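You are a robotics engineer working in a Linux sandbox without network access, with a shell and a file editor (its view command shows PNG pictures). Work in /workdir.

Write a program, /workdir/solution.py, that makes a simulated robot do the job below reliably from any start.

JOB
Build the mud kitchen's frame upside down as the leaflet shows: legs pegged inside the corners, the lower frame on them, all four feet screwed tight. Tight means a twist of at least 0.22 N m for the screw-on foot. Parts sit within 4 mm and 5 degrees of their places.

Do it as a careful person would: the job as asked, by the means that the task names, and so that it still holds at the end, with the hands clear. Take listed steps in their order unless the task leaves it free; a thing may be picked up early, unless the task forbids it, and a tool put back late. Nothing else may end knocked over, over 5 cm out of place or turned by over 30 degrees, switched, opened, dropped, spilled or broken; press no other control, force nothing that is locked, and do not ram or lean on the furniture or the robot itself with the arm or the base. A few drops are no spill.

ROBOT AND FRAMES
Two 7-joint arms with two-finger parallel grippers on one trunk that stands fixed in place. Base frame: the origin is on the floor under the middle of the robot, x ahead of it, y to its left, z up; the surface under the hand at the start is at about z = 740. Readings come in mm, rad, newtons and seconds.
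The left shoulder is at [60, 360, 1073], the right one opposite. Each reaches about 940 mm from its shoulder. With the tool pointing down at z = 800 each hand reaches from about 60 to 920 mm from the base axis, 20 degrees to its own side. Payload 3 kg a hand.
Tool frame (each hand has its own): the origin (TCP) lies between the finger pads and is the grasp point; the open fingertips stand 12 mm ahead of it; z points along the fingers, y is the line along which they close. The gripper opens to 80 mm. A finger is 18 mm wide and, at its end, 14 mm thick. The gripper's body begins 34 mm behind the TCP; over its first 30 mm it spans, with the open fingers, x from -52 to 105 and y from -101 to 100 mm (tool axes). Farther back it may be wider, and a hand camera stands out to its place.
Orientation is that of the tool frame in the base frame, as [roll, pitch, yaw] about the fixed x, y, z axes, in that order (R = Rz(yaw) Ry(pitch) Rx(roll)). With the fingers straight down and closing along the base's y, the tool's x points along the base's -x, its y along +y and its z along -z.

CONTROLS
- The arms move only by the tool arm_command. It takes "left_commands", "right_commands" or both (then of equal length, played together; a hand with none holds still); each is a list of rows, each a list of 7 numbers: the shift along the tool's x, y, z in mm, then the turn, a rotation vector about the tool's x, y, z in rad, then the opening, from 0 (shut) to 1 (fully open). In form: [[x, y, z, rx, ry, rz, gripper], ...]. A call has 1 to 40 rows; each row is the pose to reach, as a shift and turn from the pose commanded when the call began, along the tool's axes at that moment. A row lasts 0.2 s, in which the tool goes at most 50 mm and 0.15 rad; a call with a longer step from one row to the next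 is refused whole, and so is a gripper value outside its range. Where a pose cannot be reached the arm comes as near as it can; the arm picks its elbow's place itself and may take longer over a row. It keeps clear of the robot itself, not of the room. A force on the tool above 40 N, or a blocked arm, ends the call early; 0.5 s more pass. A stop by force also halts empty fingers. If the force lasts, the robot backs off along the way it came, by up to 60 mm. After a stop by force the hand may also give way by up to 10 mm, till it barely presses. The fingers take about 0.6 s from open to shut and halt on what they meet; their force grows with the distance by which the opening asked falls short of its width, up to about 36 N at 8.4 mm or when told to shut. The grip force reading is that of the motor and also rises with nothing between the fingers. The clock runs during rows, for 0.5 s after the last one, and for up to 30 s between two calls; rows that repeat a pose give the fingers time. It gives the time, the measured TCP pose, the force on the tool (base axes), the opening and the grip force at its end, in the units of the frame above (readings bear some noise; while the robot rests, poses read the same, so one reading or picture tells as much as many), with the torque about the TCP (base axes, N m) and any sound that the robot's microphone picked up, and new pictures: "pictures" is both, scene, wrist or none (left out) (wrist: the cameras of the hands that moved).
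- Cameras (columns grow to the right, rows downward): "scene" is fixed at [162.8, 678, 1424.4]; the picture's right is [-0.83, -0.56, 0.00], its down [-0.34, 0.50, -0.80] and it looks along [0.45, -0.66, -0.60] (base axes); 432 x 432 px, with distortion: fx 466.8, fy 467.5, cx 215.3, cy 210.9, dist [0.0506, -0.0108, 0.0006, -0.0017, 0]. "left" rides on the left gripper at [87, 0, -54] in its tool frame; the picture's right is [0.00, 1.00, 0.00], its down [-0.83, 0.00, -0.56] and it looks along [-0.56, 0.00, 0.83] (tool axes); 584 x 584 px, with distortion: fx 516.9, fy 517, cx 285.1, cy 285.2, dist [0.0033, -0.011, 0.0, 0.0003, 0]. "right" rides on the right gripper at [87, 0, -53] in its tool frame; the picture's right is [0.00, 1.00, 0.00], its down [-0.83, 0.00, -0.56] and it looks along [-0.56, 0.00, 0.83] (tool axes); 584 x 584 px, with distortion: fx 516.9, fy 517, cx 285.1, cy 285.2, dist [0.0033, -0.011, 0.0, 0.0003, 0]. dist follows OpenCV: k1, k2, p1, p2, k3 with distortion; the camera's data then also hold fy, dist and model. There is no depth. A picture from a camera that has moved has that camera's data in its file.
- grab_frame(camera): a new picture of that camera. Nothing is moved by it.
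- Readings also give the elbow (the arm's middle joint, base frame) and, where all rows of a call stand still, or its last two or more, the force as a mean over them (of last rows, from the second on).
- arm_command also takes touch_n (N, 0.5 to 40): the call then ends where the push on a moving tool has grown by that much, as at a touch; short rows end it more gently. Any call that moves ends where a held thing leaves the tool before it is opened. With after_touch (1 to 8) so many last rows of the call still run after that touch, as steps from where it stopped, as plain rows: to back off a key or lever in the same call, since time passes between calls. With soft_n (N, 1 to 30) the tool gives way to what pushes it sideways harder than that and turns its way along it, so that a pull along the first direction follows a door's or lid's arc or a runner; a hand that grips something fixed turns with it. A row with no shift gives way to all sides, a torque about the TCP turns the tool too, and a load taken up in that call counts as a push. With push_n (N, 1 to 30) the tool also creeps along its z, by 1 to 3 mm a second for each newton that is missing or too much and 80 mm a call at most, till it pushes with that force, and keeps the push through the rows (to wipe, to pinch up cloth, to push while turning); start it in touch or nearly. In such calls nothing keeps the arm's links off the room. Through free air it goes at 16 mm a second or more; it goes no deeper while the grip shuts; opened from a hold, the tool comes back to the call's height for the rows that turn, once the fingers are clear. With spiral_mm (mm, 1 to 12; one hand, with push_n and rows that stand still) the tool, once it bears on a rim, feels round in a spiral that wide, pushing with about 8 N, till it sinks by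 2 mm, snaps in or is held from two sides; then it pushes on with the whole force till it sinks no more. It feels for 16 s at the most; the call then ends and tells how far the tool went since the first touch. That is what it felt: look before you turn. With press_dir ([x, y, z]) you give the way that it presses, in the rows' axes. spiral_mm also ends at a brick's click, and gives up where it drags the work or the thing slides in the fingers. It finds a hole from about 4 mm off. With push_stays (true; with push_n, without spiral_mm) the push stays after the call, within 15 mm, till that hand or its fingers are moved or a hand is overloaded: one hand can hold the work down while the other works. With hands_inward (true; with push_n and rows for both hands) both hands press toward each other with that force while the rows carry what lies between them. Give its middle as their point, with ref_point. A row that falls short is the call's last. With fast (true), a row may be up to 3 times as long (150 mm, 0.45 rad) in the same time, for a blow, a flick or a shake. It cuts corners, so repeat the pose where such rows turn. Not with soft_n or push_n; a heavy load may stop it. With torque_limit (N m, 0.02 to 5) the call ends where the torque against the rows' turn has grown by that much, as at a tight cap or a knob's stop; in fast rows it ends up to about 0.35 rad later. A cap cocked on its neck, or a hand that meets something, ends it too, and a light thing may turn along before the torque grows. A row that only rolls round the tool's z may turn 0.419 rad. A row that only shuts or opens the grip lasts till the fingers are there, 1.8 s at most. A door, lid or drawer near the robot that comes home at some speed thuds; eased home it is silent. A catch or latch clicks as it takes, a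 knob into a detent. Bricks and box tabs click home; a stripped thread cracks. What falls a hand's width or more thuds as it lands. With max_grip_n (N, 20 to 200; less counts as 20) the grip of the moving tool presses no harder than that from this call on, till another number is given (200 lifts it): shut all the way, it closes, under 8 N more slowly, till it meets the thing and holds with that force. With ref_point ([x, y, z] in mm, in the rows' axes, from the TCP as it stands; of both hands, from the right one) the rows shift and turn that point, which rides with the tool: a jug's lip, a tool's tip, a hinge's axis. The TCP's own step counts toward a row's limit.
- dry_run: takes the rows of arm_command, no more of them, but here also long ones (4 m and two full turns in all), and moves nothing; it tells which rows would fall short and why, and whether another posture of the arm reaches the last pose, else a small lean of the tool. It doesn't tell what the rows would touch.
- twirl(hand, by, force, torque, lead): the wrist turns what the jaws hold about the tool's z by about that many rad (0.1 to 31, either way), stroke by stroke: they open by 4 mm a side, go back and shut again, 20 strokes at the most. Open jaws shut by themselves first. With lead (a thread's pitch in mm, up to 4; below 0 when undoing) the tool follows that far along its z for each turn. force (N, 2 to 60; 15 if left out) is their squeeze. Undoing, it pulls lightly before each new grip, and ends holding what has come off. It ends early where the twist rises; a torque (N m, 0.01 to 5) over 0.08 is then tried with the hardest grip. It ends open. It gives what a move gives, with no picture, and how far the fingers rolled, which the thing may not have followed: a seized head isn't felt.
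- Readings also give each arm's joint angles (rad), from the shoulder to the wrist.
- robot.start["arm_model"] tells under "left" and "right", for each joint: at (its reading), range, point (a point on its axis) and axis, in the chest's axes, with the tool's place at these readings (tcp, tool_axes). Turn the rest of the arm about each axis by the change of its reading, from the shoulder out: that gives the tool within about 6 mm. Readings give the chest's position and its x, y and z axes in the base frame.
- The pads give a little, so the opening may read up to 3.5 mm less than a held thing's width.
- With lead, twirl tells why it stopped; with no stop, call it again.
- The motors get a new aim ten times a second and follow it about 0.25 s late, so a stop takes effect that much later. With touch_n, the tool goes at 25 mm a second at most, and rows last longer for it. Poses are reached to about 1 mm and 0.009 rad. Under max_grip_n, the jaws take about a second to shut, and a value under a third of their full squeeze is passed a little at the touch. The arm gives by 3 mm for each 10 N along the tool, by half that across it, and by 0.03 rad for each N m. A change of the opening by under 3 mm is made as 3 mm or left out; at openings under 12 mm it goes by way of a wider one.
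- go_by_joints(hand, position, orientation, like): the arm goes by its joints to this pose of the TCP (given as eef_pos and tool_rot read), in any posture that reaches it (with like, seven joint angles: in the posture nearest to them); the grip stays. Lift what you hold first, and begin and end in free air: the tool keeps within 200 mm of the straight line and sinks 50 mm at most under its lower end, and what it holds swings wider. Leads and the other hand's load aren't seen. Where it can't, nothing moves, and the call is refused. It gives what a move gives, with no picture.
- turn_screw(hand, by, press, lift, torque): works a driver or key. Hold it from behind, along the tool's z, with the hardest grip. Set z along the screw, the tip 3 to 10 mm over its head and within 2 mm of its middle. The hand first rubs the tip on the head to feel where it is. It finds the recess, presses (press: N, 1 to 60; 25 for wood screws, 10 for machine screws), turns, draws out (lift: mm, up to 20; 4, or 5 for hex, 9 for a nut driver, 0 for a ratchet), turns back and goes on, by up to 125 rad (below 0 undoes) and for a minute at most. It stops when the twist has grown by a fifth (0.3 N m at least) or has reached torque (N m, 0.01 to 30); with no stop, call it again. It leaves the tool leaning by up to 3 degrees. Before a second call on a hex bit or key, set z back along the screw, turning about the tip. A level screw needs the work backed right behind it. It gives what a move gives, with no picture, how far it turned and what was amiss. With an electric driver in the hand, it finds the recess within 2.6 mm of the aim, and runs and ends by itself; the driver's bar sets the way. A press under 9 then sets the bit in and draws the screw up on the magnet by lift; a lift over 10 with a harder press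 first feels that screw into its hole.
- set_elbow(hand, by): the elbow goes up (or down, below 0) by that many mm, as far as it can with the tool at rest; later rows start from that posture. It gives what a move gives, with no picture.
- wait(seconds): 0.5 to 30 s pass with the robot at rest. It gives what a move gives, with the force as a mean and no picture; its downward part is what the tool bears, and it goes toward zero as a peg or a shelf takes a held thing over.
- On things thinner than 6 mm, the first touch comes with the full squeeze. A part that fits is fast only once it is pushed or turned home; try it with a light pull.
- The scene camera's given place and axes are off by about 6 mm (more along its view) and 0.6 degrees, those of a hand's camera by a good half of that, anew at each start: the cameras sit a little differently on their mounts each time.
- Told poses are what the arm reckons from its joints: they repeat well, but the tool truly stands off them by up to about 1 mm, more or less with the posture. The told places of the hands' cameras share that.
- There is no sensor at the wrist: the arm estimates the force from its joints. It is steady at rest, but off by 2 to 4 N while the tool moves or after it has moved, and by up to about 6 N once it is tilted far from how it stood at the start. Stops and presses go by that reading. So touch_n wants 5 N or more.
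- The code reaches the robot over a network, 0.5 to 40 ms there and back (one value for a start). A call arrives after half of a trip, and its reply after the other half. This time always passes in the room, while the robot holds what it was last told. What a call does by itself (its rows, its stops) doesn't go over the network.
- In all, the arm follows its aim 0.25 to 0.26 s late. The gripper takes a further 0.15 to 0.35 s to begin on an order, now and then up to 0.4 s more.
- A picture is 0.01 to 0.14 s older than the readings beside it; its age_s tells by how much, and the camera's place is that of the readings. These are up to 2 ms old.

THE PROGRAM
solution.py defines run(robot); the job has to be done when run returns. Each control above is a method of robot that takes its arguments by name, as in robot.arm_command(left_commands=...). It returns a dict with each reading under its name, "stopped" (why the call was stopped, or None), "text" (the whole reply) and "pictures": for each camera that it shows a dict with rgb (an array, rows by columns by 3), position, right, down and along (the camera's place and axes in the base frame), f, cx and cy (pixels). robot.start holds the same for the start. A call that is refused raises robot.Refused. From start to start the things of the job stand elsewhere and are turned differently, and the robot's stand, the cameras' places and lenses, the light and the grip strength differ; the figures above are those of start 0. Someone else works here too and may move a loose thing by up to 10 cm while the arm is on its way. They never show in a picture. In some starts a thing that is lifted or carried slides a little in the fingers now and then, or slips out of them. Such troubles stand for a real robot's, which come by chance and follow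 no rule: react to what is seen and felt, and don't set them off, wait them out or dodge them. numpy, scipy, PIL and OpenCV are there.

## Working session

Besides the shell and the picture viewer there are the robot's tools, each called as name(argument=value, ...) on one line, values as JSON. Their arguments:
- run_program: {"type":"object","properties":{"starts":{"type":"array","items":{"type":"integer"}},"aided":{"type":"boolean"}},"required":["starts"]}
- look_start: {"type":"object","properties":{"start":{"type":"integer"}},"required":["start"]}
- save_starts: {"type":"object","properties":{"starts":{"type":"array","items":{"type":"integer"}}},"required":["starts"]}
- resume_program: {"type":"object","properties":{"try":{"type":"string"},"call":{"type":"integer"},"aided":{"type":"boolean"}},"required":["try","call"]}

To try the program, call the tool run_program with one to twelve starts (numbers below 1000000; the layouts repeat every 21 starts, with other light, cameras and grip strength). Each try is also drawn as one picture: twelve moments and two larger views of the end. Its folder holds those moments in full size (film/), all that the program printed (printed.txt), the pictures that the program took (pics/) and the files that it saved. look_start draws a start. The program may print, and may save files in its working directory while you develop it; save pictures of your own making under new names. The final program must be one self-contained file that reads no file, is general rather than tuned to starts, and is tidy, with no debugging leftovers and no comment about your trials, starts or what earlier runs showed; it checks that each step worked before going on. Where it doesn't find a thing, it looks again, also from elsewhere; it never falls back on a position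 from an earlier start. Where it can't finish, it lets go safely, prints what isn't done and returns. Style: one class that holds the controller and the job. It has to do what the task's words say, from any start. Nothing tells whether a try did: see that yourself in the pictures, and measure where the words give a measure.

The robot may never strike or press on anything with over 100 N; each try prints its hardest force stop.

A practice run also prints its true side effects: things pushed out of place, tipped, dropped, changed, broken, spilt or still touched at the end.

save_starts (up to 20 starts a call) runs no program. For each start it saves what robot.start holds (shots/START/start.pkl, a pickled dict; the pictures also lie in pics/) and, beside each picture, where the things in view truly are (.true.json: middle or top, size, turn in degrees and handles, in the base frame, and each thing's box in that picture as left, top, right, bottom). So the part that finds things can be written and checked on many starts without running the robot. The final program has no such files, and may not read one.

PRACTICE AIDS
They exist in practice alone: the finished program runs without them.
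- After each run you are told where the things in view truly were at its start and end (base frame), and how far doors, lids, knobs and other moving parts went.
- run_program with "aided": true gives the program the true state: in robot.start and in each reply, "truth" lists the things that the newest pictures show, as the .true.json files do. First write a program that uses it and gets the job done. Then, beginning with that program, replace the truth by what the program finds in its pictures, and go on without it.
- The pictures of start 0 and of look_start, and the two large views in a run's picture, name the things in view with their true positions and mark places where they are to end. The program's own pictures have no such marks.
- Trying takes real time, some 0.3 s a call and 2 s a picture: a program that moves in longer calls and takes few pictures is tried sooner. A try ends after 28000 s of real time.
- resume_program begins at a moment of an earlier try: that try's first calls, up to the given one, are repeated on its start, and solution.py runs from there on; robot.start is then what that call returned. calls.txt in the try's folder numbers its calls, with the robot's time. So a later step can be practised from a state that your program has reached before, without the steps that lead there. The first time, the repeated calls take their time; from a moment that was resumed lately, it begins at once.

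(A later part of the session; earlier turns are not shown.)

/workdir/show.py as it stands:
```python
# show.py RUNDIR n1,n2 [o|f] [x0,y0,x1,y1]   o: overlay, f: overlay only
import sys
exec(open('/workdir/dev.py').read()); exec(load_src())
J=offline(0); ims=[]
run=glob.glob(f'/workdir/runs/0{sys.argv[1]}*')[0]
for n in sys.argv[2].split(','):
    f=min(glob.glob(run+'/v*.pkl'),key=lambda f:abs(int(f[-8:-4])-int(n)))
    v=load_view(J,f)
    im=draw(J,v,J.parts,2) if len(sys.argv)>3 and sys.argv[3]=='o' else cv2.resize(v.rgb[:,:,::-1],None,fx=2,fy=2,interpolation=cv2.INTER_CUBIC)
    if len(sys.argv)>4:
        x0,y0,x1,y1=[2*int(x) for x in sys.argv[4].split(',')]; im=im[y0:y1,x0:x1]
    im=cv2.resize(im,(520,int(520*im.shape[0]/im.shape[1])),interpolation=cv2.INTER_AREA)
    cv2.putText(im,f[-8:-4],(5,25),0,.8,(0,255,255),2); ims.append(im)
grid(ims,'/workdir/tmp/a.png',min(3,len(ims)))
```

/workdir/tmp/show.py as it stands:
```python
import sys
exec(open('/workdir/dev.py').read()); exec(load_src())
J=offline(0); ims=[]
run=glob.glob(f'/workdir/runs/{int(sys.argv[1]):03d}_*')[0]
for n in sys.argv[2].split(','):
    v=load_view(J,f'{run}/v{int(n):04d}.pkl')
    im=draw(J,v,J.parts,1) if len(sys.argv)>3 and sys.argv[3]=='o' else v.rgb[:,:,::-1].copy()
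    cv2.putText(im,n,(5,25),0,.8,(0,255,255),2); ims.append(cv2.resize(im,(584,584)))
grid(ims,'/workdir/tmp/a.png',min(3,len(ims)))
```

```bash
cd /workdir; grep -B12 -A3 "SETBACK 298" runs/028_start21/log.txt | cut -c1-200; grep LOOSE runs/028_start21/log.txt | grep rail; echo; awk '/PICK foot/{n++} n==6' runs/028_start32/log.txt | head -75 | cut -c1-170
```

```text
STATE 290
 #291 437s go_home<look_at r n13 p[401.2, -600.7, 1201.7] F[1.5, -0.9, 2.0] w79.5    
 #292 441s look_at<fit_next l n17 p[563.7, -81.6, 1134.1] F[0.0, -1.8, -1.3] w79.5    
 #293 look l look_at<fit_next<next_step
    fit frame [ 640.09 -125.64  740.11] d[0.94 2.69 0.07] r[-0.01 -0.   -0.06] q0.95 n269
PICK long rail left [638.6  276.65 748.53] tilt 0 ease 30
 #294 444s go<hover l n12 p[753.3, 275.2, 864.7] F[0.2, -1.3, 0.1] w41.6    
 #295 look l hover<pick<pick
    fit long rail [637.82 278.1  748.57] d[-0.78  1.44  0.04] r[-0.   -0.01  0.03] q0.99 n183
 #296 446s go<pick l n2 p[725.4, 279.0, 794.6] F[0.5, -0.1, -1.6] w41.6    
 #297 446s pick<pick l n2 p[726.0, 277.5, 774.3] F[0.6, -1.4, -2.9] w41.6    
 #298 448s pick<pick l n2 p[726.4, 276.9, 770.6] F[0.0, -1.4, -0.9] w41.6 {'touch_n': 12}  STOP row 2 (left hand): F changed by as much as was asked; the commanded pose now lies on the row's line, as 
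SETBACK 298 the fingers met something on the way to the long rail fit_next>pick>pick
STATE 298
 #299 449s set_jaws<free_hands l n1 p[725.5, 277.6, 770.4] F[0.4, -0.9, -1.9] w53.5    
 #300 450s free_hands<build l n3 p[725.8, 276.9, 810.8] F[-0.8, 0.0, -3.6] w53.5    
   LOOSE long rail [ 593.05 -589.36  749.18] up [ 0. -0.  1.] q0.93
   LOOSE long rail [638.6  276.65 748.53] up [-0.  0.  1.] q0.95
   LOOSE short rail [535.97 215.97 748.76] up [ 0. -0.  1.] q0.97
   LOOSE short rail [ 581.04 -676.52  749.07] up [ 0. -0.  1.] q0.91
   LOOSE short rail [536.08 216.63 748.88] up [ 0. -0.  1.] q0.88
   LOOSE short rail [ 581.07 -676.63  749.08] up [-0. -0.  1.] q0.87
   LOOSE long rail [704.52 294.49 748.89] up [-0.  0.  1.] q0.92

PICK foot left [660.06 239.65 740.01] tilt 0 ease 30
 #592 972s go<hover l n14 p[634.3, 249.4, 863.4] F[-0.4, 1.5, 1.6] w50.0    
 #593 look l hover<pick<pick
    fit foot [661.57 239.8  740.  ] d[ 1.52  0.15 -0.01] r[-0.  0. -0.] q0.94 n73
 #594 973s go<pick l n2 p[660.6, 239.1, 795.8] F[0.0, 0.5, -1.5] w50.0    
 #595 974s pick<pick l n2 p[661.5, 241.1, 774.7] F[-1.2, 1.3, 0.6] w50.0    
 #596 975s pick<pick l n2 p[660.6, 239.3, 755.6] F[-0.1, 1.2, 1.7] w50.0 {'touch_n': 12}   
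 #597 976s set_jaws<pick l n1 p[660.7, 239.4, 755.5] F[0.0, 1.3, 1.7] w32.2 {'max_grip_n': 200}   
 #598 978s pick<pick l n3 p[660.7, 239.9, 787.4] F[-0.8, 0.2, -0.4] w32.2    
 #599 look l check_load<pick<pick
    fit foot [661.65 239.99 771.91] d[ 0.07 -0.3   0.01] r[-0. -0. -0.] q1.00 n29
    fit foot [661.44 240.11 772.11] d[-0.13 -0.19  0.21] r[-0.16 -0.04  0.02] q1.00 n29
 #600 982s go<bring l n21 p[690.1, 117.9, 986.1] F[0.5, -0.1, -0.3] w32.2    
 #601 look l check_load<bring<fit_foot
    fit foot [690.12 117.46 970.61] d[-0.07 -0.25  0.  ] r[-0.  0.  0.] q1.00 n30
    fit foot [690.11 117.44 970.61] d[-0.08 -0.26  0.  ] r[-0.13  0.06  0.01] q1.00 n30
    stud [683.66  69.4  948.14] [ 0.5  -0.25  0.  ]
 #602 983s carry<catches l n2 p[689.9, 117.8, 986.1] F[0.0, 0.2, -0.2] w32.2    
 #603 984s carry<catches l n6 p[689.1, 114.7, 985.0] F[0.8, 1.5, 0.0] w32.2    
 #604 986s carry<catches l n27 p[687.6, 110.1, 981.6] F[0.1, 0.8, -0.6] w32.2 {'touch_n': 5}   
 #605 986s catches<<genexpr> l n1 p[687.8, 110.3, 980.5] F[0.0, 1.0, 0.1] w32.2    
 #606 990s roll<catches l n13 p[687.6, 110.5, 978.8] F[-1.5, 1.5, 0.4] w32.2    
 #607 991s catches<<genexpr> l n4 p[687.4, 110.3, 988.6] F[0.0, 0.8, 0.6] w32.2    
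 #608 995s roll<catches l n13 p[687.7, 110.1, 988.3] F[0.0, 0.2, 0.1] w32.2    
 #609 996s fit_foot<fit_next l n3 p[688.2, 110.4, 1008.3] F[1.5, 2.5, 0.6] w32.2    
 #610 997s go<bring l n1 p[688.5, 114.5, 991.8] F[-0.5, 0.8, -1.5] w32.2    
 #611 look l check_load<bring<fit_foot
    fit foot [688.54 114.31 976.3 ] d[ 0.01  0.22 -0.01] r[-0.  0.  0.] q1.00 n29
    fit foot [688.56 114.38 976.22] d[ 0.02  0.29 -0.09] r[-0.24  0.04  0.01] q1.00 n29
    stud [683.66  69.65 948.14] [0.   0.25 0.  ]
 #612 998s carry<catches l n2 p[687.6, 111.4, 990.8] F[-0.7, 1.1, 0.5] w32.2    
 #613 998s carry<catches l n5 p[687.4, 109.7, 988.6] F[0.3, 1.8, -0.6] w32.2    
 #614 1000s carry<catches l n26 p[686.4, 107.1, 985.6] F[0.2, 0.8, 0.9] w32.2 {'touch_n': 5}   
 #615 1000s catches<<genexpr> l n1 p[686.3, 107.1, 984.6] F[0.0, 1.3, 0.8] w32.2    
 #616 1004s roll<catches l n13 p[686.2, 106.9, 983.6] F[-0.1, 2.5, -0.5] w32.2    
 #617 1005s catches<<genexpr> l n4 p[686.5, 107.2, 992.5] F[0.5, 0.9, -0.6] w32.2    
 #618 1008s roll<catches l n13 p[686.6, 107.8, 992.5] F[0.0, 1.8, -0.4] w32.2    
 #619 1009s carry<catches l n2 p[685.5, 104.0, 991.3] F[0.1, 1.3, -1.4] w32.2    
 #620 1010s carry<catches l n5 p[685.2, 102.5, 989.3] F[0.4, 2.1, 0.3] w32.2    
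 #621 1011s carry<catches l n24 p[685.0, 100.9, 986.1] F[1.2, 0.5, 0.2] w32.2 {'touch_n': 5}   
 #622 1012s catches<<genexpr> l n1 p[684.7, 100.5, 984.9] F[-0.1, 0.1, -0.4] w32.2    
 #623 1015s roll<catches l n13 p[684.7, 99.8, 983.9] F[0.3, 1.2, 0.0] w32.2    
 #624 1016s catches<<genexpr> l n4 p[685.1, 100.1, 992.3] F[-0.1, 2.2, -1.4] w32.2    
 #625 1020s roll<catches l n13 p[684.9, 101.2, 993.2] F[-0.1, 1.7, 1.9] w32.2    
 #626 1020s carry<catches l n2 p[684.2, 98.7, 991.6] F[-0.9, 2.7, -0.8] w32.2    
 #627 1021s carry<catches l n4 p[684.1, 98.3, 990.0] F[-0.3, 1.8, 0.2] w32.2    
 #628 1022s carry<catches l n22 p[683.5, 96.7, 985.9] F[-0.5, 0.6, -0.3] w32.2 {'touch_n': 5}   
 #629 1023s catches<<genexpr> l n1 p[683.5, 96.6, 984.8] F[0.6, 0.6, -0.3] w32.2    
 #630 1026s roll<catches l n13 p[683.7, 96.9, 984.1] F[-0.4, 2.8, -0.2] w32.2    
 #631 1028s catches<<genexpr> l n4 p[683.4, 96.8, 992.4] F[-1.5, 0.7, -1.5] w32.2    
 #632 1031s roll<catches l n13 p[683.3, 96.8, 992.5] F[0.6, 0.9, -0.1] w32.2    
 #633 1032s carry<catches l n2 p[683.3, 95.4, 991.2] F[0.0, 1.4, 0.0] w32.2    
 #634 1033s carry<catches l n4 p[682.8, 94.2, 990.1] F[-0.7, 1.4, 1.1] w32.2    
 #635 1034s carry<catches l n21 p[682.0, 93.9, 986.4] F[-2.2, 0.8, -0.4] w32.2 {'touch_n': 5}   
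 #636 1035s catches<<genexpr> l n1 p[682.2, 93.6, 984.7] F[-1.6, 0.1, -1.7] w32.2    
 #637 1038s roll<catches l n13 p[682.2, 92.8, 983.6] F[-1.3, 1.6, -0.2] w32.2    
 #638 1039s catches<<genexpr> l n4 p[682.4, 93.0, 992.3] F[-0.3, 1.8, -1.0] w32.2    
 #639 1042s roll<catches l n13 p[682.6, 94.1, 991.9] F[-0.9, 2.4, -0.7] w32.2    
 #640 1043s carry<catches l n2 p[682.4, 92.1, 991.7] F[2.1, 1.7, -1.7] w32.2    
 #641 1044s carry<catches l n4 p[682.4, 92.2, 989.9] F[1.4, 2.3, -2.3] w32.2    
 #642 1045s carry<catches l n21 p[682.2, 91.1, 987.3] F[0.5, 2.3, -0.4] w32.2 {'touch_n': 5}   
 #643 1046s catches<<genexpr> l n1 p[682.2, 91.0, 986.1] F[0.3, 2.0, -0.2] w32.2    
 #644 1049s roll<catches l n13 p[683.0, 90.8, 985.1] F[-1.4, 0.2, -1.9] w32.2    
 #645 1050s catches<<genexpr> l n4 p[682.3, 91.5, 994.2] F[0.6, 1.1, -1.3] w32.2    
 #646 1054s roll<catches l n13 p[682.2, 91.1, 994.6] F[-0.7, 0.6, -0.3] w32.2    
 #647 1055s fit_foot<fit_next l n3 p[682.1, 91.2, 1014.2] F[1.0, 0.9, -0.3] w32.2    
 #648 1056s go<bring l n1 p[688.7, 116.4, 986.1] F[-0.8, -0.2, -0.9] w32.2    
 #649 look l check_load<bring<fit_foot
    fit foot [688.66 116.48 970.6 ] d[-0.03  0.21 -0.01] r[-0.  0.  0.] q1.00 n29
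    fit foot [688.66 116.5  970.56] d[-0.03  0.23 -0.04] r[-0.2   0.08  0.02] q1.00 n29
    stud [683.66  69.9  948.14] [0.   0.25 0.  ]
 #650 1057s carry<catches l n2 p[688.8, 116.7, 985.9] F[-0.8, 0.9, -0.3] w32.2    
 #651 1057s carry<catches l n6 p[688.8, 114.3, 984.9] F[-0.5, 1.1, -0.4] w32.2    
 #652 1059s carry<catches l n27 p[687.1, 109.8, 981.7] F[-0.2, 0.2, -1.1] w32.2 {'touch_n': 5}   
 #653 1060s catches<<genexpr> l n1 p[687.3, 109.9, 980.2] F[-0.5, 0.2, -1.0] w32.2    
```

```bash
cd /workdir; sed -n '598,606p' runs/028_start32/calls.txt | cut -c1-400; python3 - <<'EOF'
import pickle,numpy as np
s=pickle.load(open('/workdir/shots/11/start.pkl','rb'))
print(s['arm_model']['left']['range']); print(s['arm_model']['right']['range']); print(s['arm_model']['left']['point'][0],s['chest position'])
EOF
grep -n "SETBACK\|PICK\|PUT" runs/028_start32/log.txt | tail -22 | cut -c1-150; awk '/STATE 1/{n++} 1' runs/028_start32/log.txt | grep -A22 "PICK foot" | tail -24 | cut -c1-150; sed -n '/ #575 /,/ #592 /p' runs/028_start32/log.txt | cut -c1-150
```

```text
598 977.5 s arm_command
599 977.5 s grab_frame
600 982.5 s arm_command
601 982.5 s grab_frame
602 983.3 s arm_command
603 984.0 s arm_command
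604 985.6 s arm_command
605 986.3 s arm_command
606 989.5 s arm_command
[[-2.86234, 2.86234], [-1.72788, 1.72788], [-2.86234, 2.86234], [0.10472, 3.03687], [-2.86234, 2.86234], [-0.57596, 3.12414], [-3.64774, 2.07694]]
[[-2.86234, 2.86234], [-1.72788, 1.72788], [-2.86234, 2.86234], [0.10472, 3.03687], [-2.86234, 2.86234], [-0.57596, 3.12414], [-3.64774, 2.07694]]
[60.0, 360.0, 0.0] [0.1, -0.0, 1073.0]
388:PICK peg right [ 483.67 -376.56  750.77] tilt 14 ease 15
429:PICK peg right [ 442.86 -306.69  750.61] tilt 20 ease 30
474:PICK long rail left [564.47 370.88 748.83] tilt 0 ease 30
522:PICK long rail right [ 533.76 -507.49  749.07] tilt 0 ease 30
569:PICK short rail right [ 613.15 -440.41  749.09] tilt 0 ease 30
621:PICK short rail left [833.07 219.19 748.81] tilt 0 ease 19
668:PICK foot right [ 763.51 -510.58  740.16] tilt 0 ease 30
742:PICK foot right [ 809.51 -420.52  740.07] tilt 0 ease 30
816:PICK foot left [667.   477.49 740.13] tilt 0 ease 30
889:PICK foot left [660.06 239.65 740.01] tilt 0 ease 30
1038:SETBACK 727 the foot doesn't catch on its stud fit_next>fit_foot
1042:PUT [661.57 239.8  740.  ]
1087:PICK foot left [659.8  239.67 740.  ] tilt 0 ease 30
1154:SETBACK 827 the left hand didn't get through fit_next>fit_foot>bring>go
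1158:PUT [661.29 239.49 739.99]
1203:PICK foot left [658.63 236.25 739.98] tilt 0 ease 30
1352:SETBACK 1006 the foot doesn't catch on its stud fit_next>fit_foot
1356:PUT [659.99 235.99 739.97]
1401:PICK foot left [658.65 235.97 739.97] tilt 0 ease 30
1550:SETBACK 1185 the foot doesn't catch on its stud fit_next>fit_foot
1554:PUT [659.72 235.52 739.96]
1599:PICK foot left [658.82 235.43 739.93] tilt 0 ease 30
--
PICK foot left [658.82 235.43 739.93] tilt 0 ease 30
 #1229 1951s go<hover l n14 p[643.1, 218.8, 863.6] F[-2.4, -1.0, -1.0] w50.0    
 #1230 look l hover<pick<pick
    fit foot [659.1  236.17 739.92] d[ 0.27  0.74 -0.01] r[-0. -0. -0.] q0.91 n69
 #1231 1952s go<pick l n2 p[658.4, 235.2, 795.5] F[0.2, 0.8, -1.8] w50.0    
 #1232 1953s pick<pick l n2 p[658.8, 237.8, 775.3] F[-0.3, 2.0, -1.1] w50.0    
 #1233 1955s pick<pick l n3 p[659.5, 237.6, 755.8] F[-1.5, 0.9, 0.2] w50.0 {'touch_n': 12}   
 #1234 1956s set_jaws<pick l n1 p[659.2, 237.2, 755.3] F[0.3, 1.4, 2.3] w32.6 {'max_grip_n': 200}   
 #1235 1957s pick<pick l n3 p[658.5, 236.5, 786.6] F[0.0, 1.3, -0.2] w32.6    
 #1236 look l check_load<pick<pick
    fit foot [658.28 236.17 771.22] d[-0.09  0.68 -0.  ] r[-0.  0.  0.] q1.00 n32
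    fit foot [658.34 236.24 771.14] d[-0.04  0.75 -0.08] r[-0.01  0.1   0.  ] q1.00 n32
 #1237 1960s go<bring l n11 p[688.6, 113.9, 984.9] F[0.5, 1.2, 0.0] w32.6    
 #1238 look l check_load<bring<fit_foot
    fit foot [688.48 113.6  969.53] d[-0.08  0.53  0.01] r[ 0. -0. -0.] q1.00 n31
    fit foot [688.31 113.13 969.89] d[-0.24  0.06  0.38] r[-0.22 -0.01  0.03] q1.00 n30
    stud [683.55  69.29 948.08] [ 0.5  -0.25  0.  ]
 #1239 1961s carry<catches l n2 p[683.6, 69.5, 976.2] F[-1.2, 1.0, -1.7] w32.6    
 #1240 1962s carry<catches l n1 p[683.8, 70.4, 966.5] F[-0.6, 2.7, -1.2] w32.6    
 #1241 1964s carry<catches l n6 p[683.8, 70.4, 960.8] F[-0.4, 2.3, -0.5] w32.6 {'touch_n': 5}  STOP row 6 (left hand): F changed by as much as was ask
 #1242 1964s catches<<genexpr> l n1 p[684.0, 70.3, 960.8] F[-2.2, 3.9, 1.8] w32.6    
 #1243 1968s roll<catches l n13 p[683.4, 69.9, 959.8] F[-0.7, 1.5, 2.4] w32.6    
 #1244 1969s catches<<genexpr> l n4 p[682.6, 69.3, 961.6] F[-0.5, -1.2, -11.8] w32.6    
 #575 953s set_jaws<tighten l n1 p[507.9, 84.4, 952.6] F[0.2, 1.5, -0.4] w49.6    
 #576 955s roll<wind_back l n8 p[507.7, 84.3, 952.5] F[-1.6, 2.1, -1.1] w49.6    
 #577 956s roll<twist l n1 p[507.9, 84.2, 952.9] F[-0.3, 1.7, -1.6] w49.6    
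 #578 956s roll<twist l n1 p[507.8, 84.0, 953.2] F[-1.1, 0.6, -0.1] w49.6    
 #579 957s roll<twist l n1 p[508.1, 84.4, 953.2] F[-0.4, 1.0, 0.5] w49.6    
 #580 958s roll<twist l n1 p[508.0, 84.3, 953.2] F[-1.7, -1.0, 1.8] w49.6    
 #581 958s roll<twist l n1 p[507.9, 84.1, 953.2] F[-0.4, 0.0, 1.2] w49.6    
TWIST -0.09
 #582 960s set_jaws<grip_foot l n1 p[507.9, 84.3, 953.2] F[-0.8, 0.2, 1.2] w32.6 {'max_grip_n': 200}   
 #583 961s roll<twist l n1 p[507.9, 84.4, 953.2] F[-1.3, 0.3, 1.0] w32.6    
 #584 962s roll<twist l n1 p[508.2, 84.5, 953.2] F[0.1, 0.0, 0.0] w32.6    
 #585 962s roll<twist l n1 p[508.1, 84.5, 953.2] F[-0.1, 0.9, -1.4] w32.6    
 #586 963s roll<twist l n1 p[507.9, 84.4, 953.2] F[-0.7, 0.7, -0.2] w32.6    
 #587 964s roll<twist l n1 p[507.8, 84.4, 953.2] F[0.6, 1.3, 0.2] w32.6    
TWIST 0.54
 #588 965s set_jaws<tighten l n1 p[507.8, 84.4, 953.2] F[0.7, 1.9, -0.7] w50.3    
 #589 966s tighten<finish l n3 p[507.6, 84.9, 1003.0] F[-0.4, 2.2, -0.7] w50.3    
 #590 968s look_at<inspect l n4 p[436.0, 67.5, 1114.7] F[-0.3, 2.3, -0.8] w79.9    
 #591 look l look_at<inspect<inspect
    fit frame [580.98 -70.15 739.39] d[ 1.1   1.21 -0.03] r[-0.    0.   -0.47] q0.90 n180
    fit foot [508.23  86.34 936.37] d[ 1.27 -0.1  -0.73] r[-0.05  0.06 -0.  ] q0.89 n48
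INSPECT foot [148.5  88.5 198. ] [ 0.02 -1.27 -0.73]
STATE 591
PICK foot left [660.06 239.65 740.01] tilt 0 ease 30
 #592 972s go<hover l n14 p[634.3, 249.4, 863.4] F[-0.4, 1.5, 1.6] w50.0    
```

```bash
cd /workdir; grep -h RUB runs/028_start*/log.txt | awk '{printf "%.1f ",$3-$2}'; echo; grep -B62 -A6 "SETBACK 522" runs/028_start34/log.txt | cut -c1-150
```

```text
0.3 2.2 1.3 0.6 1.5 1.7 0.7 0.3 0.5 1.0 0.6 4.5 4.5 4.3 0.8 0.8 0.6 1.6 0.9 1.4 0.6 0.6 1.2 0.5 1.2 5.6 5.4 5.4 1.3 0.4 1.3 0.9 1.2 0.2 0.4 0.6 0.7 0.9 1.2 1.4 1.1 1.0 1.1 1.2 4.1 8.0 7.8 7.8 0.6 
 #477 689s pick<pick l n3 p[681.1, 383.1, 786.9] F[-0.3, 0.5, -0.5] w29.3    
 #478 look l check_load<pick<pick
    fit short rail [708.2  388.16 780.85] d[ 0.4   0.28 -0.13] r[ 0.08 -0.49 -0.3 ] q0.73 n56
    fit short rail [708.18 388.2  780.39] d[ 0.38  0.32 -0.58] r[ 0.09 -0.17 -0.27] q0.73 n56
 #479 693s go<bring l n13 p[611.7, 166.9, 980.4] F[-1.6, -2.0, 0.9] w29.2    
 #480 look l check_load<bring<fit_rail
    fit short rail [639.57 161.71 975.72] d[ 0.27 -0.02 -0.12] r[0.04 0.28 0.05] q0.80 n58
    fit short rail [639.56 161.87 974.84] d[ 0.25  0.13 -0.99] r[0.18 0.94 0.18] q0.73 n56
    stud [580.09 202.4  948.78] [0. 0. 0.]
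 #481 695s carry<fit_rail l n2 p[639.7, 190.3, 971.3] F[-0.6, -0.1, 1.5] w29.2    
 #482 695s carry<engages l n1 p[638.0, 190.9, 961.6] F[-0.8, -0.9, 2.5] w29.2    
 #483 696s engages<fit_rail l n1 p[640.0, 191.8, 961.8] F[-1.5, 0.1, 0.7] w29.2    
 #484 697s engages<fit_rail l n4 p[639.4, 191.8, 951.5] F[0.2, 0.0, 1.0] w29.2 {'touch_n': 6}   
 #485 look l check_load<engages<fit_rail
    fit short rail [667.44 186.72 946.61] d[ 0.19  0.12 -0.14] r[-0.02 -0.04  0.01] q0.80 n58
    fit short rail [667.44 186.79 945.86] d[ 0.18  0.19 -0.9 ] r[0.13 0.5  0.07] q0.80 n58
 #486 698s carry<engages l n1 p[639.5, 192.1, 952.4] F[0.1, 0.7, 0.7] w29.2    
 #487 699s engages<<genexpr> l n1 p[638.9, 190.8, 952.3] F[0.5, 1.2, 1.4] w29.2    
 #488 700s engages<<genexpr> l n4 p[639.0, 190.0, 946.8] F[-0.7, 0.3, 1.1] w29.3 {'touch_n': 6}  STOP row 4 (left hand): F changed by as much as was a
 #489 look l check_load<engages<<genexpr>
    fit short rail [667.02 184.78 941.76] d[-0.02 -0.11 -0.15] r[0.07 0.47 0.02] q0.90 n61
    fit short rail [667.01 184.87 940.71] d[-0.02 -0.02 -1.2 ] r[0.11 1.23 0.1 ] q0.87 n60
 #490 701s carry<engages l n1 p[637.4, 191.7, 952.0] F[-0.8, 0.2, -0.3] w29.3    
 #491 702s engages<<genexpr> l n1 p[636.9, 192.2, 952.2] F[-0.5, -0.3, 0.5] w29.2    
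 #492 703s engages<<genexpr> l n4 p[637.3, 193.2, 945.8] F[1.0, -0.5, 1.7] w29.2 {'touch_n': 6}  STOP row 4 (left hand): F changed by as much as was a
 #493 look l check_load<engages<<genexpr>
    fit short rail [665.62 187.83 941.21] d[ 0.24 -0.01 -0.04] r[-0.1  -0.51  0.09] q0.67 n54
    fit short rail [665.64 187.88 941.05] d[ 0.26  0.04 -0.2 ] r[ 0.08 -0.45  0.13] q0.63 n53
 #494 704s carry<engages l n1 p[640.0, 190.7, 952.9] F[-0.9, -0.1, 0.3] w29.2    
 #495 705s engages<<genexpr> l n1 p[641.6, 191.5, 953.7] F[-1.1, -0.1, -0.4] w29.2    
 #496 706s engages<<genexpr> l n5 p[641.7, 191.0, 941.4] F[-0.2, 1.5, 0.8] w29.2 {'touch_n': 6}   
 #497 look l check_load<engages<<genexpr>
    fit short rail [669.43 185.76 936.28] d[-0.51  0.18 -0.13] r[-0.02 -0.06  0.06] q0.63 n53
    fit short rail [669.45 185.83 935.76] d[-0.49  0.26 -0.64] r[0.12 0.28 0.11] q0.67 n54
 #498 707s carry<fit_rail l n1 p[642.8, 191.0, 942.1] F[-2.9, 1.6, 6.3] w29.3 {'touch_n': 7}   
 #499 708s rub_down<rub_down l n2 p[642.6, 190.8, 939.5] F[-1.2, 0.4, 6.2] w29.4    
 #500 709s rub_down<rub_down l n2 p[643.0, 190.8, 939.5] F[-0.5, 0.5, 3.8] w29.4 {'touch_n': 7}  STOP row 2 (left hand): F changed by as much as was a
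 #501 710s rub_down<rub_down l n2 p[640.3, 191.6, 938.9] F[0.0, 0.2, 7.1] w29.4    
 #502 711s rub_down<rub_down l n2 p[640.2, 191.7, 939.3] F[0.4, 0.0, 2.6] w29.4 {'touch_n': 7}  STOP row 2 (left hand): F changed by as much as was as
 #503 712s rub_down<rub_down l n3 p[644.1, 191.8, 939.4] F[-4.7, -0.1, 7.9] w29.4    
 #504 713s rub_down<rub_down l n2 p[644.5, 191.6, 939.6] F[-1.7, 1.9, 3.4] w29.4 {'touch_n': 7}  STOP row 2 (left hand): F changed by as much as was a
 #505 714s rub_down<rub_down l n2 p[643.3, 191.5, 939.4] F[-0.9, 0.5, 5.5] w29.4    
 #506 715s rub_down<rub_down l n2 p[642.8, 191.7, 939.7] F[-1.7, 0.6, 2.8] w29.4 {'touch_n': 7}  STOP row 2 (left hand): F changed by as much as was a
RUB 934.3 939.9
 #507 716s rub_down<rub_down l n2 p[643.3, 191.4, 939.4] F[-1.0, 1.2, 5.9] w29.4    
 #508 717s rub_down<rub_down l n2 p[642.5, 191.4, 939.1] F[-0.5, 0.2, 2.3] w29.4 {'touch_n': 7}  STOP row 2 (left hand): F changed by as much as was a
 #509 718s rub_down<rub_down l n2 p[641.5, 192.2, 939.0] F[-1.2, -0.4, 5.7] w29.4    
 #510 719s rub_down<rub_down l n2 p[641.5, 192.1, 939.0] F[-0.6, 0.5, 2.6] w29.4 {'touch_n': 7}  STOP row 2 (left hand): F changed by as much as was a
 #511 720s rub_down<rub_down l n2 p[644.3, 192.3, 939.5] F[-3.6, -0.7, 6.2] w29.4    
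 #512 721s rub_down<rub_down l n2 p[644.2, 192.5, 939.6] F[-0.7, -1.0, 0.8] w29.4 {'touch_n': 7}  STOP row 2 (left hand): F changed by as much as was 
 #513 722s rub_down<rub_down l n2 p[643.2, 192.5, 939.4] F[-0.9, -1.6, 5.0] w29.3    
 #514 723s rub_down<rub_down l n2 p[643.6, 192.4, 939.5] F[-1.4, 0.4, 2.8] w29.3 {'touch_n': 7}  STOP row 2 (left hand): F changed by as much as was a
RUB 934.3 939.7
 #515 724s rub_down<rub_down l n2 p[643.3, 192.9, 939.5] F[-2.1, -0.5, 5.0] w29.3    
 #516 725s rub_down<rub_down l n2 p[643.1, 192.7, 939.6] F[-0.8, 0.6, 1.6] w29.3 {'touch_n': 7}  STOP row 2 (left hand): F changed by as much as was a
 #517 726s rub_down<rub_down l n2 p[642.3, 193.5, 939.1] F[-0.8, -1.3, 5.7] w29.3    
 #518 727s rub_down<rub_down l n2 p[642.5, 194.1, 939.6] F[-0.2, -0.1, 3.4] w29.3 {'touch_n': 7}  STOP row 2 (left hand): F changed by as much as was 
 #519 728s rub_down<rub_down l n2 p[644.6, 192.6, 939.5] F[-3.6, -0.1, 9.0] w29.3    
 #520 729s rub_down<rub_down l n2 p[644.6, 192.2, 939.6] F[-2.1, 1.0, 2.3] w29.3 {'touch_n': 7}  STOP row 2 (left hand): F changed by as much as was a
 #521 730s rub_down<rub_down l n2 p[644.5, 192.6, 939.6] F[-1.1, 0.0, 4.6] w29.3    
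 #522 731s rub_down<rub_down l n2 p[644.1, 192.3, 939.5] F[-0.2, 0.9, 2.8] w29.3 {'touch_n': 7}  STOP row 2 (left hand): F changed by as much as was a
RUB 934.3 939.7
SETBACK 522 the short rail doesn't go all the way down fit_next>fit_rail
STATE 522
 #523 732s free_hands<build l n5 p[645.2, 193.2, 974.4] F[0.2, 1.1, 0.2] w29.3    
 #524 735s free_hands<build l n12 p[680.3, 383.5, 932.1] F[-0.1, 0.4, 1.2] w0.0   STOP row 9 (left hand): the held thing left the tool; the commanded 
 #525 736s set_jaws<free_hands l n1 p[680.2, 383.5, 932.0] F[-0.3, 0.7, 1.3] w12.0    
 #526 737s free_hands<build l n3 p[680.4, 383.5, 972.1] F[0.3, 0.1, 1.0] w12.0    
 #527 738s free_hands<build l n2 p[680.5, 383.7, 1040.3] F[0.3, 0.6, 0.5] w12.0    
```

```bash
cd /workdir; grep -B50 -A6 "SETBACK 378" runs/028_start40/log.txt | cut -c1-150
```

```text
 #341 498s pick<pick l n3 p[528.8, 332.5, 787.2] F[-0.3, -0.6, -2.1] w29.4    
 #342 look l check_load<pick<pick
    fit short rail [556.19 330.36 780.22] d[ 0.7  -0.22  0.03] r[ 0.   -0.12 -0.25] q0.83 n59
    fit short rail [556.22 330.38 780.6 ] d[ 0.73 -0.19  0.4 ] r[ 0.09 -0.42 -0.24] q0.80 n58
 #343 500s go<bring l n10 p[549.7, 174.0, 982.3] F[1.1, 1.2, -0.5] w29.4    
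 #344 look l check_load<bring<fit_rail
    fit short rail [577.57 173.34 976.78] d[ 0.13  0.36 -0.01] r[ 0.   -0.44  0.07] q0.80 n58
    fit short rail [577.59 173.29 977.03] d[0.14 0.31 0.24] r[ 0.09 -0.66  0.03] q0.80 n58
    stud [510.97 143.35 948.95] [1.25 0.25 0.  ]
 #345 502s carry<fit_rail l n2 p[571.2, 144.0, 971.5] F[0.2, -0.2, -0.9] w29.4    
 #346 502s carry<engages l n1 p[571.9, 145.0, 963.3] F[1.2, -0.5, -1.0] w29.4    
 #347 503s engages<fit_rail l n1 p[571.6, 142.9, 963.2] F[1.3, -1.2, -0.6] w29.4    
 #348 504s engages<fit_rail l n4 p[571.4, 142.6, 952.2] F[1.6, 0.0, 0.1] w29.4 {'touch_n': 6}   
 #349 look l check_load<engages<fit_rail
    fit short rail [599.39 142.29 946.47] d[ 0.15  0.39 -0.01] r[-0.    0.13  0.09] q0.70 n55
    fit short rail [599.38 142.34 946.07] d[ 0.14  0.44 -0.41] r[0.01 0.41 0.13] q0.70 n55
 #350 505s carry<engages l n1 p[571.9, 144.4, 953.7] F[0.5, -1.4, -0.7] w29.4    
 #351 506s engages<<genexpr> l n1 p[571.4, 143.2, 953.4] F[0.5, -0.8, -0.8] w29.4    
 #352 507s engages<<genexpr> l n4 p[571.7, 143.2, 944.4] F[0.4, 0.1, 3.1] w29.4 {'touch_n': 6}   
 #353 look l check_load<engages<<genexpr>
    fit short rail [599.73 142.73 938.68] d[ 0.03 -0.43 -0.04] r[-0.02  2.07 -0.23] q0.73 n56
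    fit short rail [599.58 142.81 937.42] d[-0.12 -0.35 -1.31] r[-0.28  3.02 -0.15] q0.70 n55
 #354 508s carry<fit_rail l n1 p[572.4, 142.8, 941.9] F[0.3, -0.5, 7.0] w29.4 {'touch_n': 7}   
 #355 509s rub_down<rub_down l n2 p[572.4, 142.8, 941.8] F[0.3, -0.3, 10.4] w29.4    
 #356 510s rub_down<rub_down l n3 p[572.3, 143.0, 941.8] F[1.3, -1.4, 0.3] w29.4 {'touch_n': 7}  STOP row 3 (left hand): F changed by as much as was a
 #357 511s rub_down<rub_down l n2 p[573.1, 143.5, 941.7] F[-1.6, -0.5, 3.0] w29.4    
 #358 512s rub_down<rub_down l n3 p[573.2, 143.7, 941.7] F[-0.8, -0.8, -0.5] w29.4 {'touch_n': 7}  STOP row 3 (left hand): F changed by as much as was
 #359 513s rub_down<rub_down l n2 p[571.1, 143.9, 942.2] F[1.4, -1.0, 3.7] w29.4    
 #360 514s rub_down<rub_down l n3 p[571.2, 144.2, 942.1] F[1.3, -1.9, 0.3] w29.4 {'touch_n': 7}  STOP row 3 (left hand): F changed by as much as was a
 #361 515s rub_down<rub_down l n2 p[572.1, 142.6, 942.0] F[-0.2, 0.2, 4.5] w29.4    
 #362 516s rub_down<rub_down l n3 p[571.8, 142.5, 942.0] F[-0.2, 0.9, 0.0] w29.4 {'touch_n': 7}  STOP row 3 (left hand): F changed by as much as was a
RUB 933.4 941.4
 #363 517s rub_down<rub_down l n2 p[572.2, 142.5, 941.9] F[-0.5, 1.4, 3.5] w29.4    
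 #364 518s rub_down<rub_down l n3 p[572.1, 142.7, 941.9] F[-1.5, 0.3, -2.0] w29.4 {'touch_n': 7}  STOP row 3 (left hand): F changed by as much as was 
 #365 519s rub_down<rub_down l n2 p[573.3, 142.9, 941.5] F[-2.5, 0.1, 2.7] w29.4    
 #366 520s rub_down<rub_down l n3 p[573.4, 143.3, 941.5] F[-0.2, -0.1, -0.8] w29.4 {'touch_n': 7}  STOP row 3 (left hand): F changed by as much as was
 #367 521s rub_down<rub_down l n2 p[571.0, 143.1, 941.9] F[2.1, 0.3, 3.1] w29.4    
 #368 522s rub_down<rub_down l n3 p[569.9, 143.4, 942.2] F[2.4, 0.0, -0.1] w29.4 {'touch_n': 7}  STOP row 3 (left hand): F changed by as much as was a
 #369 523s rub_down<rub_down l n2 p[572.0, 143.1, 941.8] F[1.2, 0.7, 2.5] w29.4    
 #370 524s rub_down<rub_down l n3 p[572.3, 142.6, 941.8] F[1.3, 0.0, -2.0] w29.4 {'touch_n': 7}  STOP row 3 (left hand): F changed by as much as was a
RUB 933.4 941.2
 #371 525s rub_down<rub_down l n2 p[572.3, 142.7, 941.8] F[1.1, -0.6, 1.0] w29.4    
 #372 526s rub_down<rub_down l n3 p[572.1, 142.9, 941.8] F[0.9, 1.4, -1.5] w29.4 {'touch_n': 7}  STOP row 3 (left hand): F changed by as much as was a
 #373 527s rub_down<rub_down l n2 p[573.9, 143.2, 941.7] F[0.5, -1.0, 2.1] w29.4    
 #374 528s rub_down<rub_down l n3 p[574.5, 143.3, 941.7] F[0.6, 0.8, -1.6] w29.4 {'touch_n': 7}  STOP row 3 (left hand): F changed by as much as was a
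 #375 529s rub_down<rub_down l n3 p[571.0, 143.5, 941.9] F[1.9, 2.2, 3.0] w29.4    
 #376 530s rub_down<rub_down l n3 p[571.3, 143.6, 941.8] F[2.2, 0.1, -1.2] w29.4 {'touch_n': 7}  STOP row 3 (left hand): F changed by as much as was a
 #377 531s rub_down<rub_down l n2 p[571.2, 143.2, 941.8] F[0.7, 1.1, 2.9] w29.4    
 #378 532s rub_down<rub_down l n3 p[571.3, 143.3, 941.8] F[-0.2, 0.6, 0.4] w29.4 {'touch_n': 7}  STOP row 3 (left hand): F changed by as much as was a
RUB 933.4 941.2
SETBACK 378 the short rail doesn't go all the way down fit_next>fit_rail
STATE 378
 #379 533s free_hands<build l n5 p[570.5, 142.6, 976.0] F[0.5, -0.3, -1.8] w29.4    
 #380 536s free_hands<build l n12 p[528.9, 331.7, 784.6] F[-0.3, 0.4, -1.5] w29.4    
PUT [555.89 330.21 748.9 ]
 #381 538s put_down<put_down l n8 p[528.3, 331.2, 755.2] F[-1.1, 2.5, 2.1] w29.4 {'touch_n': 10}   
 #382 540s set_jaws<let_go l n1 p[528.3, 331.1, 755.2] F[0.2, 2.2, -2.4] w42.6    
```

```bash
cd /workdir; awk '/PICK peg/{n++} n==2' runs/028_start21/log.txt | sed -n '10,42p' | cut -c1-170; awk '/PICK peg/{n++} n==2' runs/028_start37/log.txt | sed -n '10,30p' | cut -c1-170;  awk '/PICK peg/{n++} n==3' runs/028_start26/log.txt | sed -n '10,30p' | cut -c1-170
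```

```text
 #181 295s pick<pick l n3 p[533.2, 142.6, 787.8] F[-0.2, -1.4, -1.7] w21.1    
 #182 look l check_load<pick<pick
    fit peg [532.85 127.91 782.42] d[-1.36 -0.08 -0.  ] r[0. 0. 0.] q0.38 n24
    fit peg [533.25 131.01 785.4 ] d[-0.96  3.01  2.98] r[-1.61 -0.14  0.55] q0.88 n46
 #183 298s go<bring l n8 p[733.9, 142.6, 853.1] F[-1.1, 0.4, -0.8] w21.1    
 #184 look l check_load<bring<fit_peg
    fit peg [733.27 131.07 850.4 ] d[ 0.26 -0.01  0.  ] r[ 0. -0. -0.] q0.96 n52
    fit peg [733.29 130.65 849.65] d[ 0.28 -0.42 -0.75] r[ 1.44 -0.11  0.02] q0.96 n52
    fit frame [ 639.52 -120.49  740.1 ] d[-1.13 -0.09  0.01] r[ 0.   -0.   -0.02] q0.93 n39
 #185 299s carry<fit_peg l n3 p[732.2, 141.9, 783.2] F[0.5, 0.2, -2.1] w21.1    
 #186 300s carry<fit_peg l n2 p[731.8, 130.5, 782.3] F[0.1, 1.6, -2.1] w21.1    
 #187 301s carry<fit_peg l n5 p[731.8, 128.9, 783.7] F[-0.2, 1.6, -2.2] w21.1 {'touch_n': 6}  STOP row 3 (left hand): F changed by as much as was asked; the commanded pos
 #188 look l check_load<fit_peg<fit_next
    fit peg [731.33 117.38 780.94] d[ 0.16 -0.   -0.  ] r[-0. -0. -0.] q0.94 n49
    fit peg [731.5  117.38 780.27] d[ 0.33  0.   -0.67] r[ 0.54 -0.06  0.44] q0.96 n51
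    fit frame [ 639.5  -121.77  740.11] d[-0.02 -1.28  0.  ] r[ 0.   -0.   -0.05] q1.00 n6
 #189 302s carry<fit_peg l n2 p[731.9, 140.0, 781.9] F[-1.9, -1.0, -3.8] w21.1    
 #190 303s go<bring l n2 p[732.4, 140.6, 852.6] F[0.3, 0.5, -1.9] w21.1    
 #191 look l check_load<bring<fit_peg
    fit peg [731.73 129.09 849.81] d[-0.11  0.   -0.  ] r[-0. -0. -0.] q0.92 n48
    fit peg [731.72 128.93 849.21] d[-0.13 -0.16 -0.6 ] r[ 0.08 -0.12 -0.14] q0.96 n52
    fit frame [ 639.18 -120.4   740.1 ] d[-0.32  1.37 -0.  ] r[-0.   -0.   -0.14] q0.95 n40
 #192 305s carry<fit_peg l n3 p[732.9, 141.2, 785.5] F[0.5, 0.2, -0.9] w21.1    
 #193 306s carry<fit_peg l n2 p[731.6, 131.2, 785.7] F[-0.3, -0.7, -2.4] w21.1    
 #194 307s carry<fit_peg l n6 p[732.4, 115.1, 785.6] F[0.1, 0.7, -1.1] w21.1 {'touch_n': 6}   
 #195 look l check_load<fit_peg<fit_next
    fit peg [731.77 103.57 782.88] d[ 0.03 -0.   -0.  ] r[-0. -0. -0.] q0.96 n50
    fit peg [731.77 103.22 782.25] d[ 0.03 -0.35 -0.63] r[ 0.58 -0.04  0.01] q0.96 n52
    fit frame [ 639.16 -121.81  740.1 ] d[-0.03 -1.41  0.  ] r[ 0.   -0.   -0.04] q1.00 n5
 #196 310s carry<fit_peg l n9 p[731.9, 87.1, 783.8] F[-0.7, -0.8, 0.8] w21.1 {'touch_n': 6}  STOP row 9 (left hand): F changed by as much as was asked; the commanded pose
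 #197 311s carry<fit_peg l n2 p[732.8, 83.8, 784.1] F[-0.8, -1.2, 1.7] w21.1 {'touch_n': 6}  STOP row 2 (left hand): F changed by as much as was asked; the commanded pose
 #198 312s carry<fit_peg l n1 p[731.7, 83.5, 784.0] F[-0.9, -0.7, 0.6] w21.1 {'touch_n': 6}  STOP row 1 (left hand): F changed by as much as was asked; the commanded pose
 #199 313s set_jaws<fit_peg l n1 p[731.6, 84.4, 782.2] F[1.8, -0.2, -4.0] w41.9    
 #166 look l check_load<pick<pick
    fit peg [402.37 213.16 782.69] d[-0.22 -0.01  0.  ] r[ 0. -0. -0.] q0.42 n18
    fit peg [402.63 214.86 784.75] d[0.05 1.69 2.06] r[-0.9   0.07 -0.1 ] q0.98 n41
 #167 277s go<bring l n4 p[512.2, 187.4, 854.0] F[1.1, 2.0, -0.5] w21.1    
 #168 look l check_load<bring<fit_peg
    fit peg [512.16 174.28 850.4 ] d[ 0. -0.  0.] r[ 0. -0.  0.] q1.00 n42
    fit peg [512.13 174.33 850.87] d[-0.02  0.05  0.48] r[-0.88 -0.02 -0.08] q1.00 n42
    fit frame [578.27 -87.43 739.68] d[-0.67 -3.06  0.01] r[ 0.   -0.   -0.29] q0.84 n41
 #169 278s carry<fit_peg l n3 p[511.8, 183.9, 782.6] F[1.7, 1.4, -0.4] w21.1    
 #170 279s carry<fit_peg l n2 p[513.0, 173.8, 783.9] F[0.7, 2.1, -1.2] w21.1    
 #171 280s carry<fit_peg l n6 p[511.8, 170.9, 783.9] F[1.3, 0.7, -1.8] w21.1 {'touch_n': 6}  STOP row 4 (left hand): F changed by as much as was asked; the commanded pose
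 #172 look l check_load<fit_peg<fit_next
    fit peg [511.51 157.78 780.35] d[-0.09  0.01 -0.  ] r[-0.  0.  0.] q1.00 n42
    fit peg [511.57 157.88 780.81] d[-0.03  0.11  0.46] r[-1.39  0.24  0.11] q1.00 n42
    fit frame [578.3  -87.15 739.68] d[ 0.03  0.28 -0.  ] r[-0. -0. -0.] q1.00 n6
 #173 281s carry<fit_peg l n2 p[513.1, 185.8, 782.9] F[0.9, 0.2, -1.6] w21.1    
 #174 282s go<bring l n2 p[512.2, 183.7, 854.0] F[0.7, 2.5, -2.1] w21.1    
 #175 look l check_load<bring<fit_peg
    fit peg [512.   170.59 850.4 ] d[-0.06  0.01 -0.  ] r[-0.  0.  0.] q0.90 n36
    fit peg [512.06 170.87 850.71] d[0.   0.28 0.31] r[-1.46  0.3   0.06] q1.00 n42
    fit frame [578.   -85.73 739.68] d[-0.3   1.42 -0.  ] r[0.   0.   0.13] q0.94 n51
 #246 look l check_load<pick<pick
    fit peg [550.07 287.16 782.86] d[-0.54  0.2   0.  ] r[ 0.  0. -0.] q1.00 n68
    fit peg [550.36 288.48 783.19] d[-0.25  1.52  0.32] r[1.14 0.6  0.16] q1.00 n68
 #247 403s go<bring l n9 p[770.1, 241.7, 856.6] F[0.5, -0.6, 1.7] w21.2    
 #248 look l check_load<bring<fit_peg
    fit peg [766.59 226.37 850.39] d[ 0.4  -0.11 -0.  ] r[ 0. -0. -0.] q0.82 n56
    fit peg [766.75 227.57 851.07] d[0.56 1.09 0.68] r[ 0.87 -0.02  0.12] q0.93 n63
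    fit frame [615.55   3.97 739.62] d[-0.02 -1.6  -0.  ] r[0.   0.   0.04] q0.92 n45
 #249 404s carry<fit_peg l n3 p[771.2, 239.8, 785.6] F[1.1, -0.2, 2.3] w21.2    
 #250 405s carry<fit_peg l n2 p[767.3, 229.3, 786.2] F[0.8, 0.8, 0.6] w21.2    
 #251 407s carry<fit_peg l n6 p[765.2, 221.3, 786.2] F[-0.2, 0.3, 1.7] w21.2 {'touch_n': 6}  STOP row 6 (left hand): F changed by as much as was asked; the commanded pose
 #252 look l check_load<fit_peg<fit_next
    fit peg [761.79 205.97 779.93] d[-0.01  0.   -0.  ] r[ 0. -0. -0.] q0.84 n57
    fit peg [762.16 208.53 780.9 ] d[0.36 2.56 0.97] r[ 0.41  0.15 -0.02] q0.82 n56
    fit frame [614.04  -0.02 739.63] d[-1.51 -3.99  0.01] r[ 0.   -0.   -0.05] q1.00 n7
 #253 408s carry<fit_peg l n2 p[768.6, 236.2, 785.8] F[0.7, -1.7, 1.5] w21.2    
 #254 409s go<bring l n2 p[768.9, 235.5, 855.9] F[0.2, -0.4, 1.6] w21.2    
 #255 look l check_load<bring<fit_peg
    fit peg [765.55 220.15 849.63] d[ 0.19 -0.05 -0.  ] r[-0.  0. -0.] q0.65 n44
    fit peg [765.73 221.5  848.47] d[ 0.37  1.29 -1.16] r[ 4.08 -0.71  0.07] q0.99 n74
    fit frame [614.95   0.74 739.62] d[ 0.91  0.76 -0.01] r[-0.    0.   -0.17] q0.89 n42
```

```bash
cd /workdir; grep -h INSPECT runs/028_start*/log.txt | python3 -c "
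import sys,re,numpy as np,collections
d=collections.defaultdict(list)
for l in sys.stdin:
    k=l[8:].split(' [')[0]; d[k].append([float(x) for x in re.findall(r'\[([^\]]*)\]',l)[1].split()])
for k,v in d.items():
    v=np.array(v); print(k,len(v),v.mean(0).round(1),v.std(0).round(1),v.min(0),v.max(0))
"; grep -A14 "SETBACK 161" runs/028_start36/log.txt | head -3; grep LOOSE runs/028_start36/log.txt | grep leg | tail -2;  grep LOOSE runs/028_start37/log.txt | grep "long rail" | tail -2; python3 show.py 28_start36 170,174,178 o
```

```text
leg 47 [-0.5 -0.4 -0.8] [1.2 1.5 1.4] [-3.78 -4.2  -3.66] [3.1  3.18 3.05]
peg 44 [-0.4 -0.4 -0.1] [0.6 1.3 0.7] [-0.93 -2.29 -2.11] [3.15 1.84 0.9 ]
long rail 21 [-0.2 -0.4  0.5] [0.9 0.6 2.4] [-2.3  -1.27 -2.42] [1.76 1.11 8.06]
short rail 20 [-0.   0.1  0.4] [0.9 0.6 2.3] [-1.56 -1.16 -2.95] [1.79 1.25 4.53]
foot 41 [ 0.3  0.2 -0.9] [0.8 1.1 0.6] [-1.44 -1.27 -2.34] [2.33 4.19 0.38]
SETBACK 161 the leg isn't between the fingers as it should be fit_next>pick>pick>check_load>check_grip
STATE 161
 #162 277s set_jaws<free_hands l n1 p[554.4, 333.3, 940.0] F[-0.4, 1.0, -0.1] w12.2    
   LOOSE leg [563.23 291.8  755.41] up [1. 0. 0.] q0.86
   LOOSE leg [562.71 291.87 755.38] up [1. 0. 0.] q0.93
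   LOOSE long rail [538.44 321.02 754.21] up [-0.  1. -0.] q0.76
   LOOSE long rail [539.08 320.67 754.  ] up [-0.  1. -0.] q0.71
```

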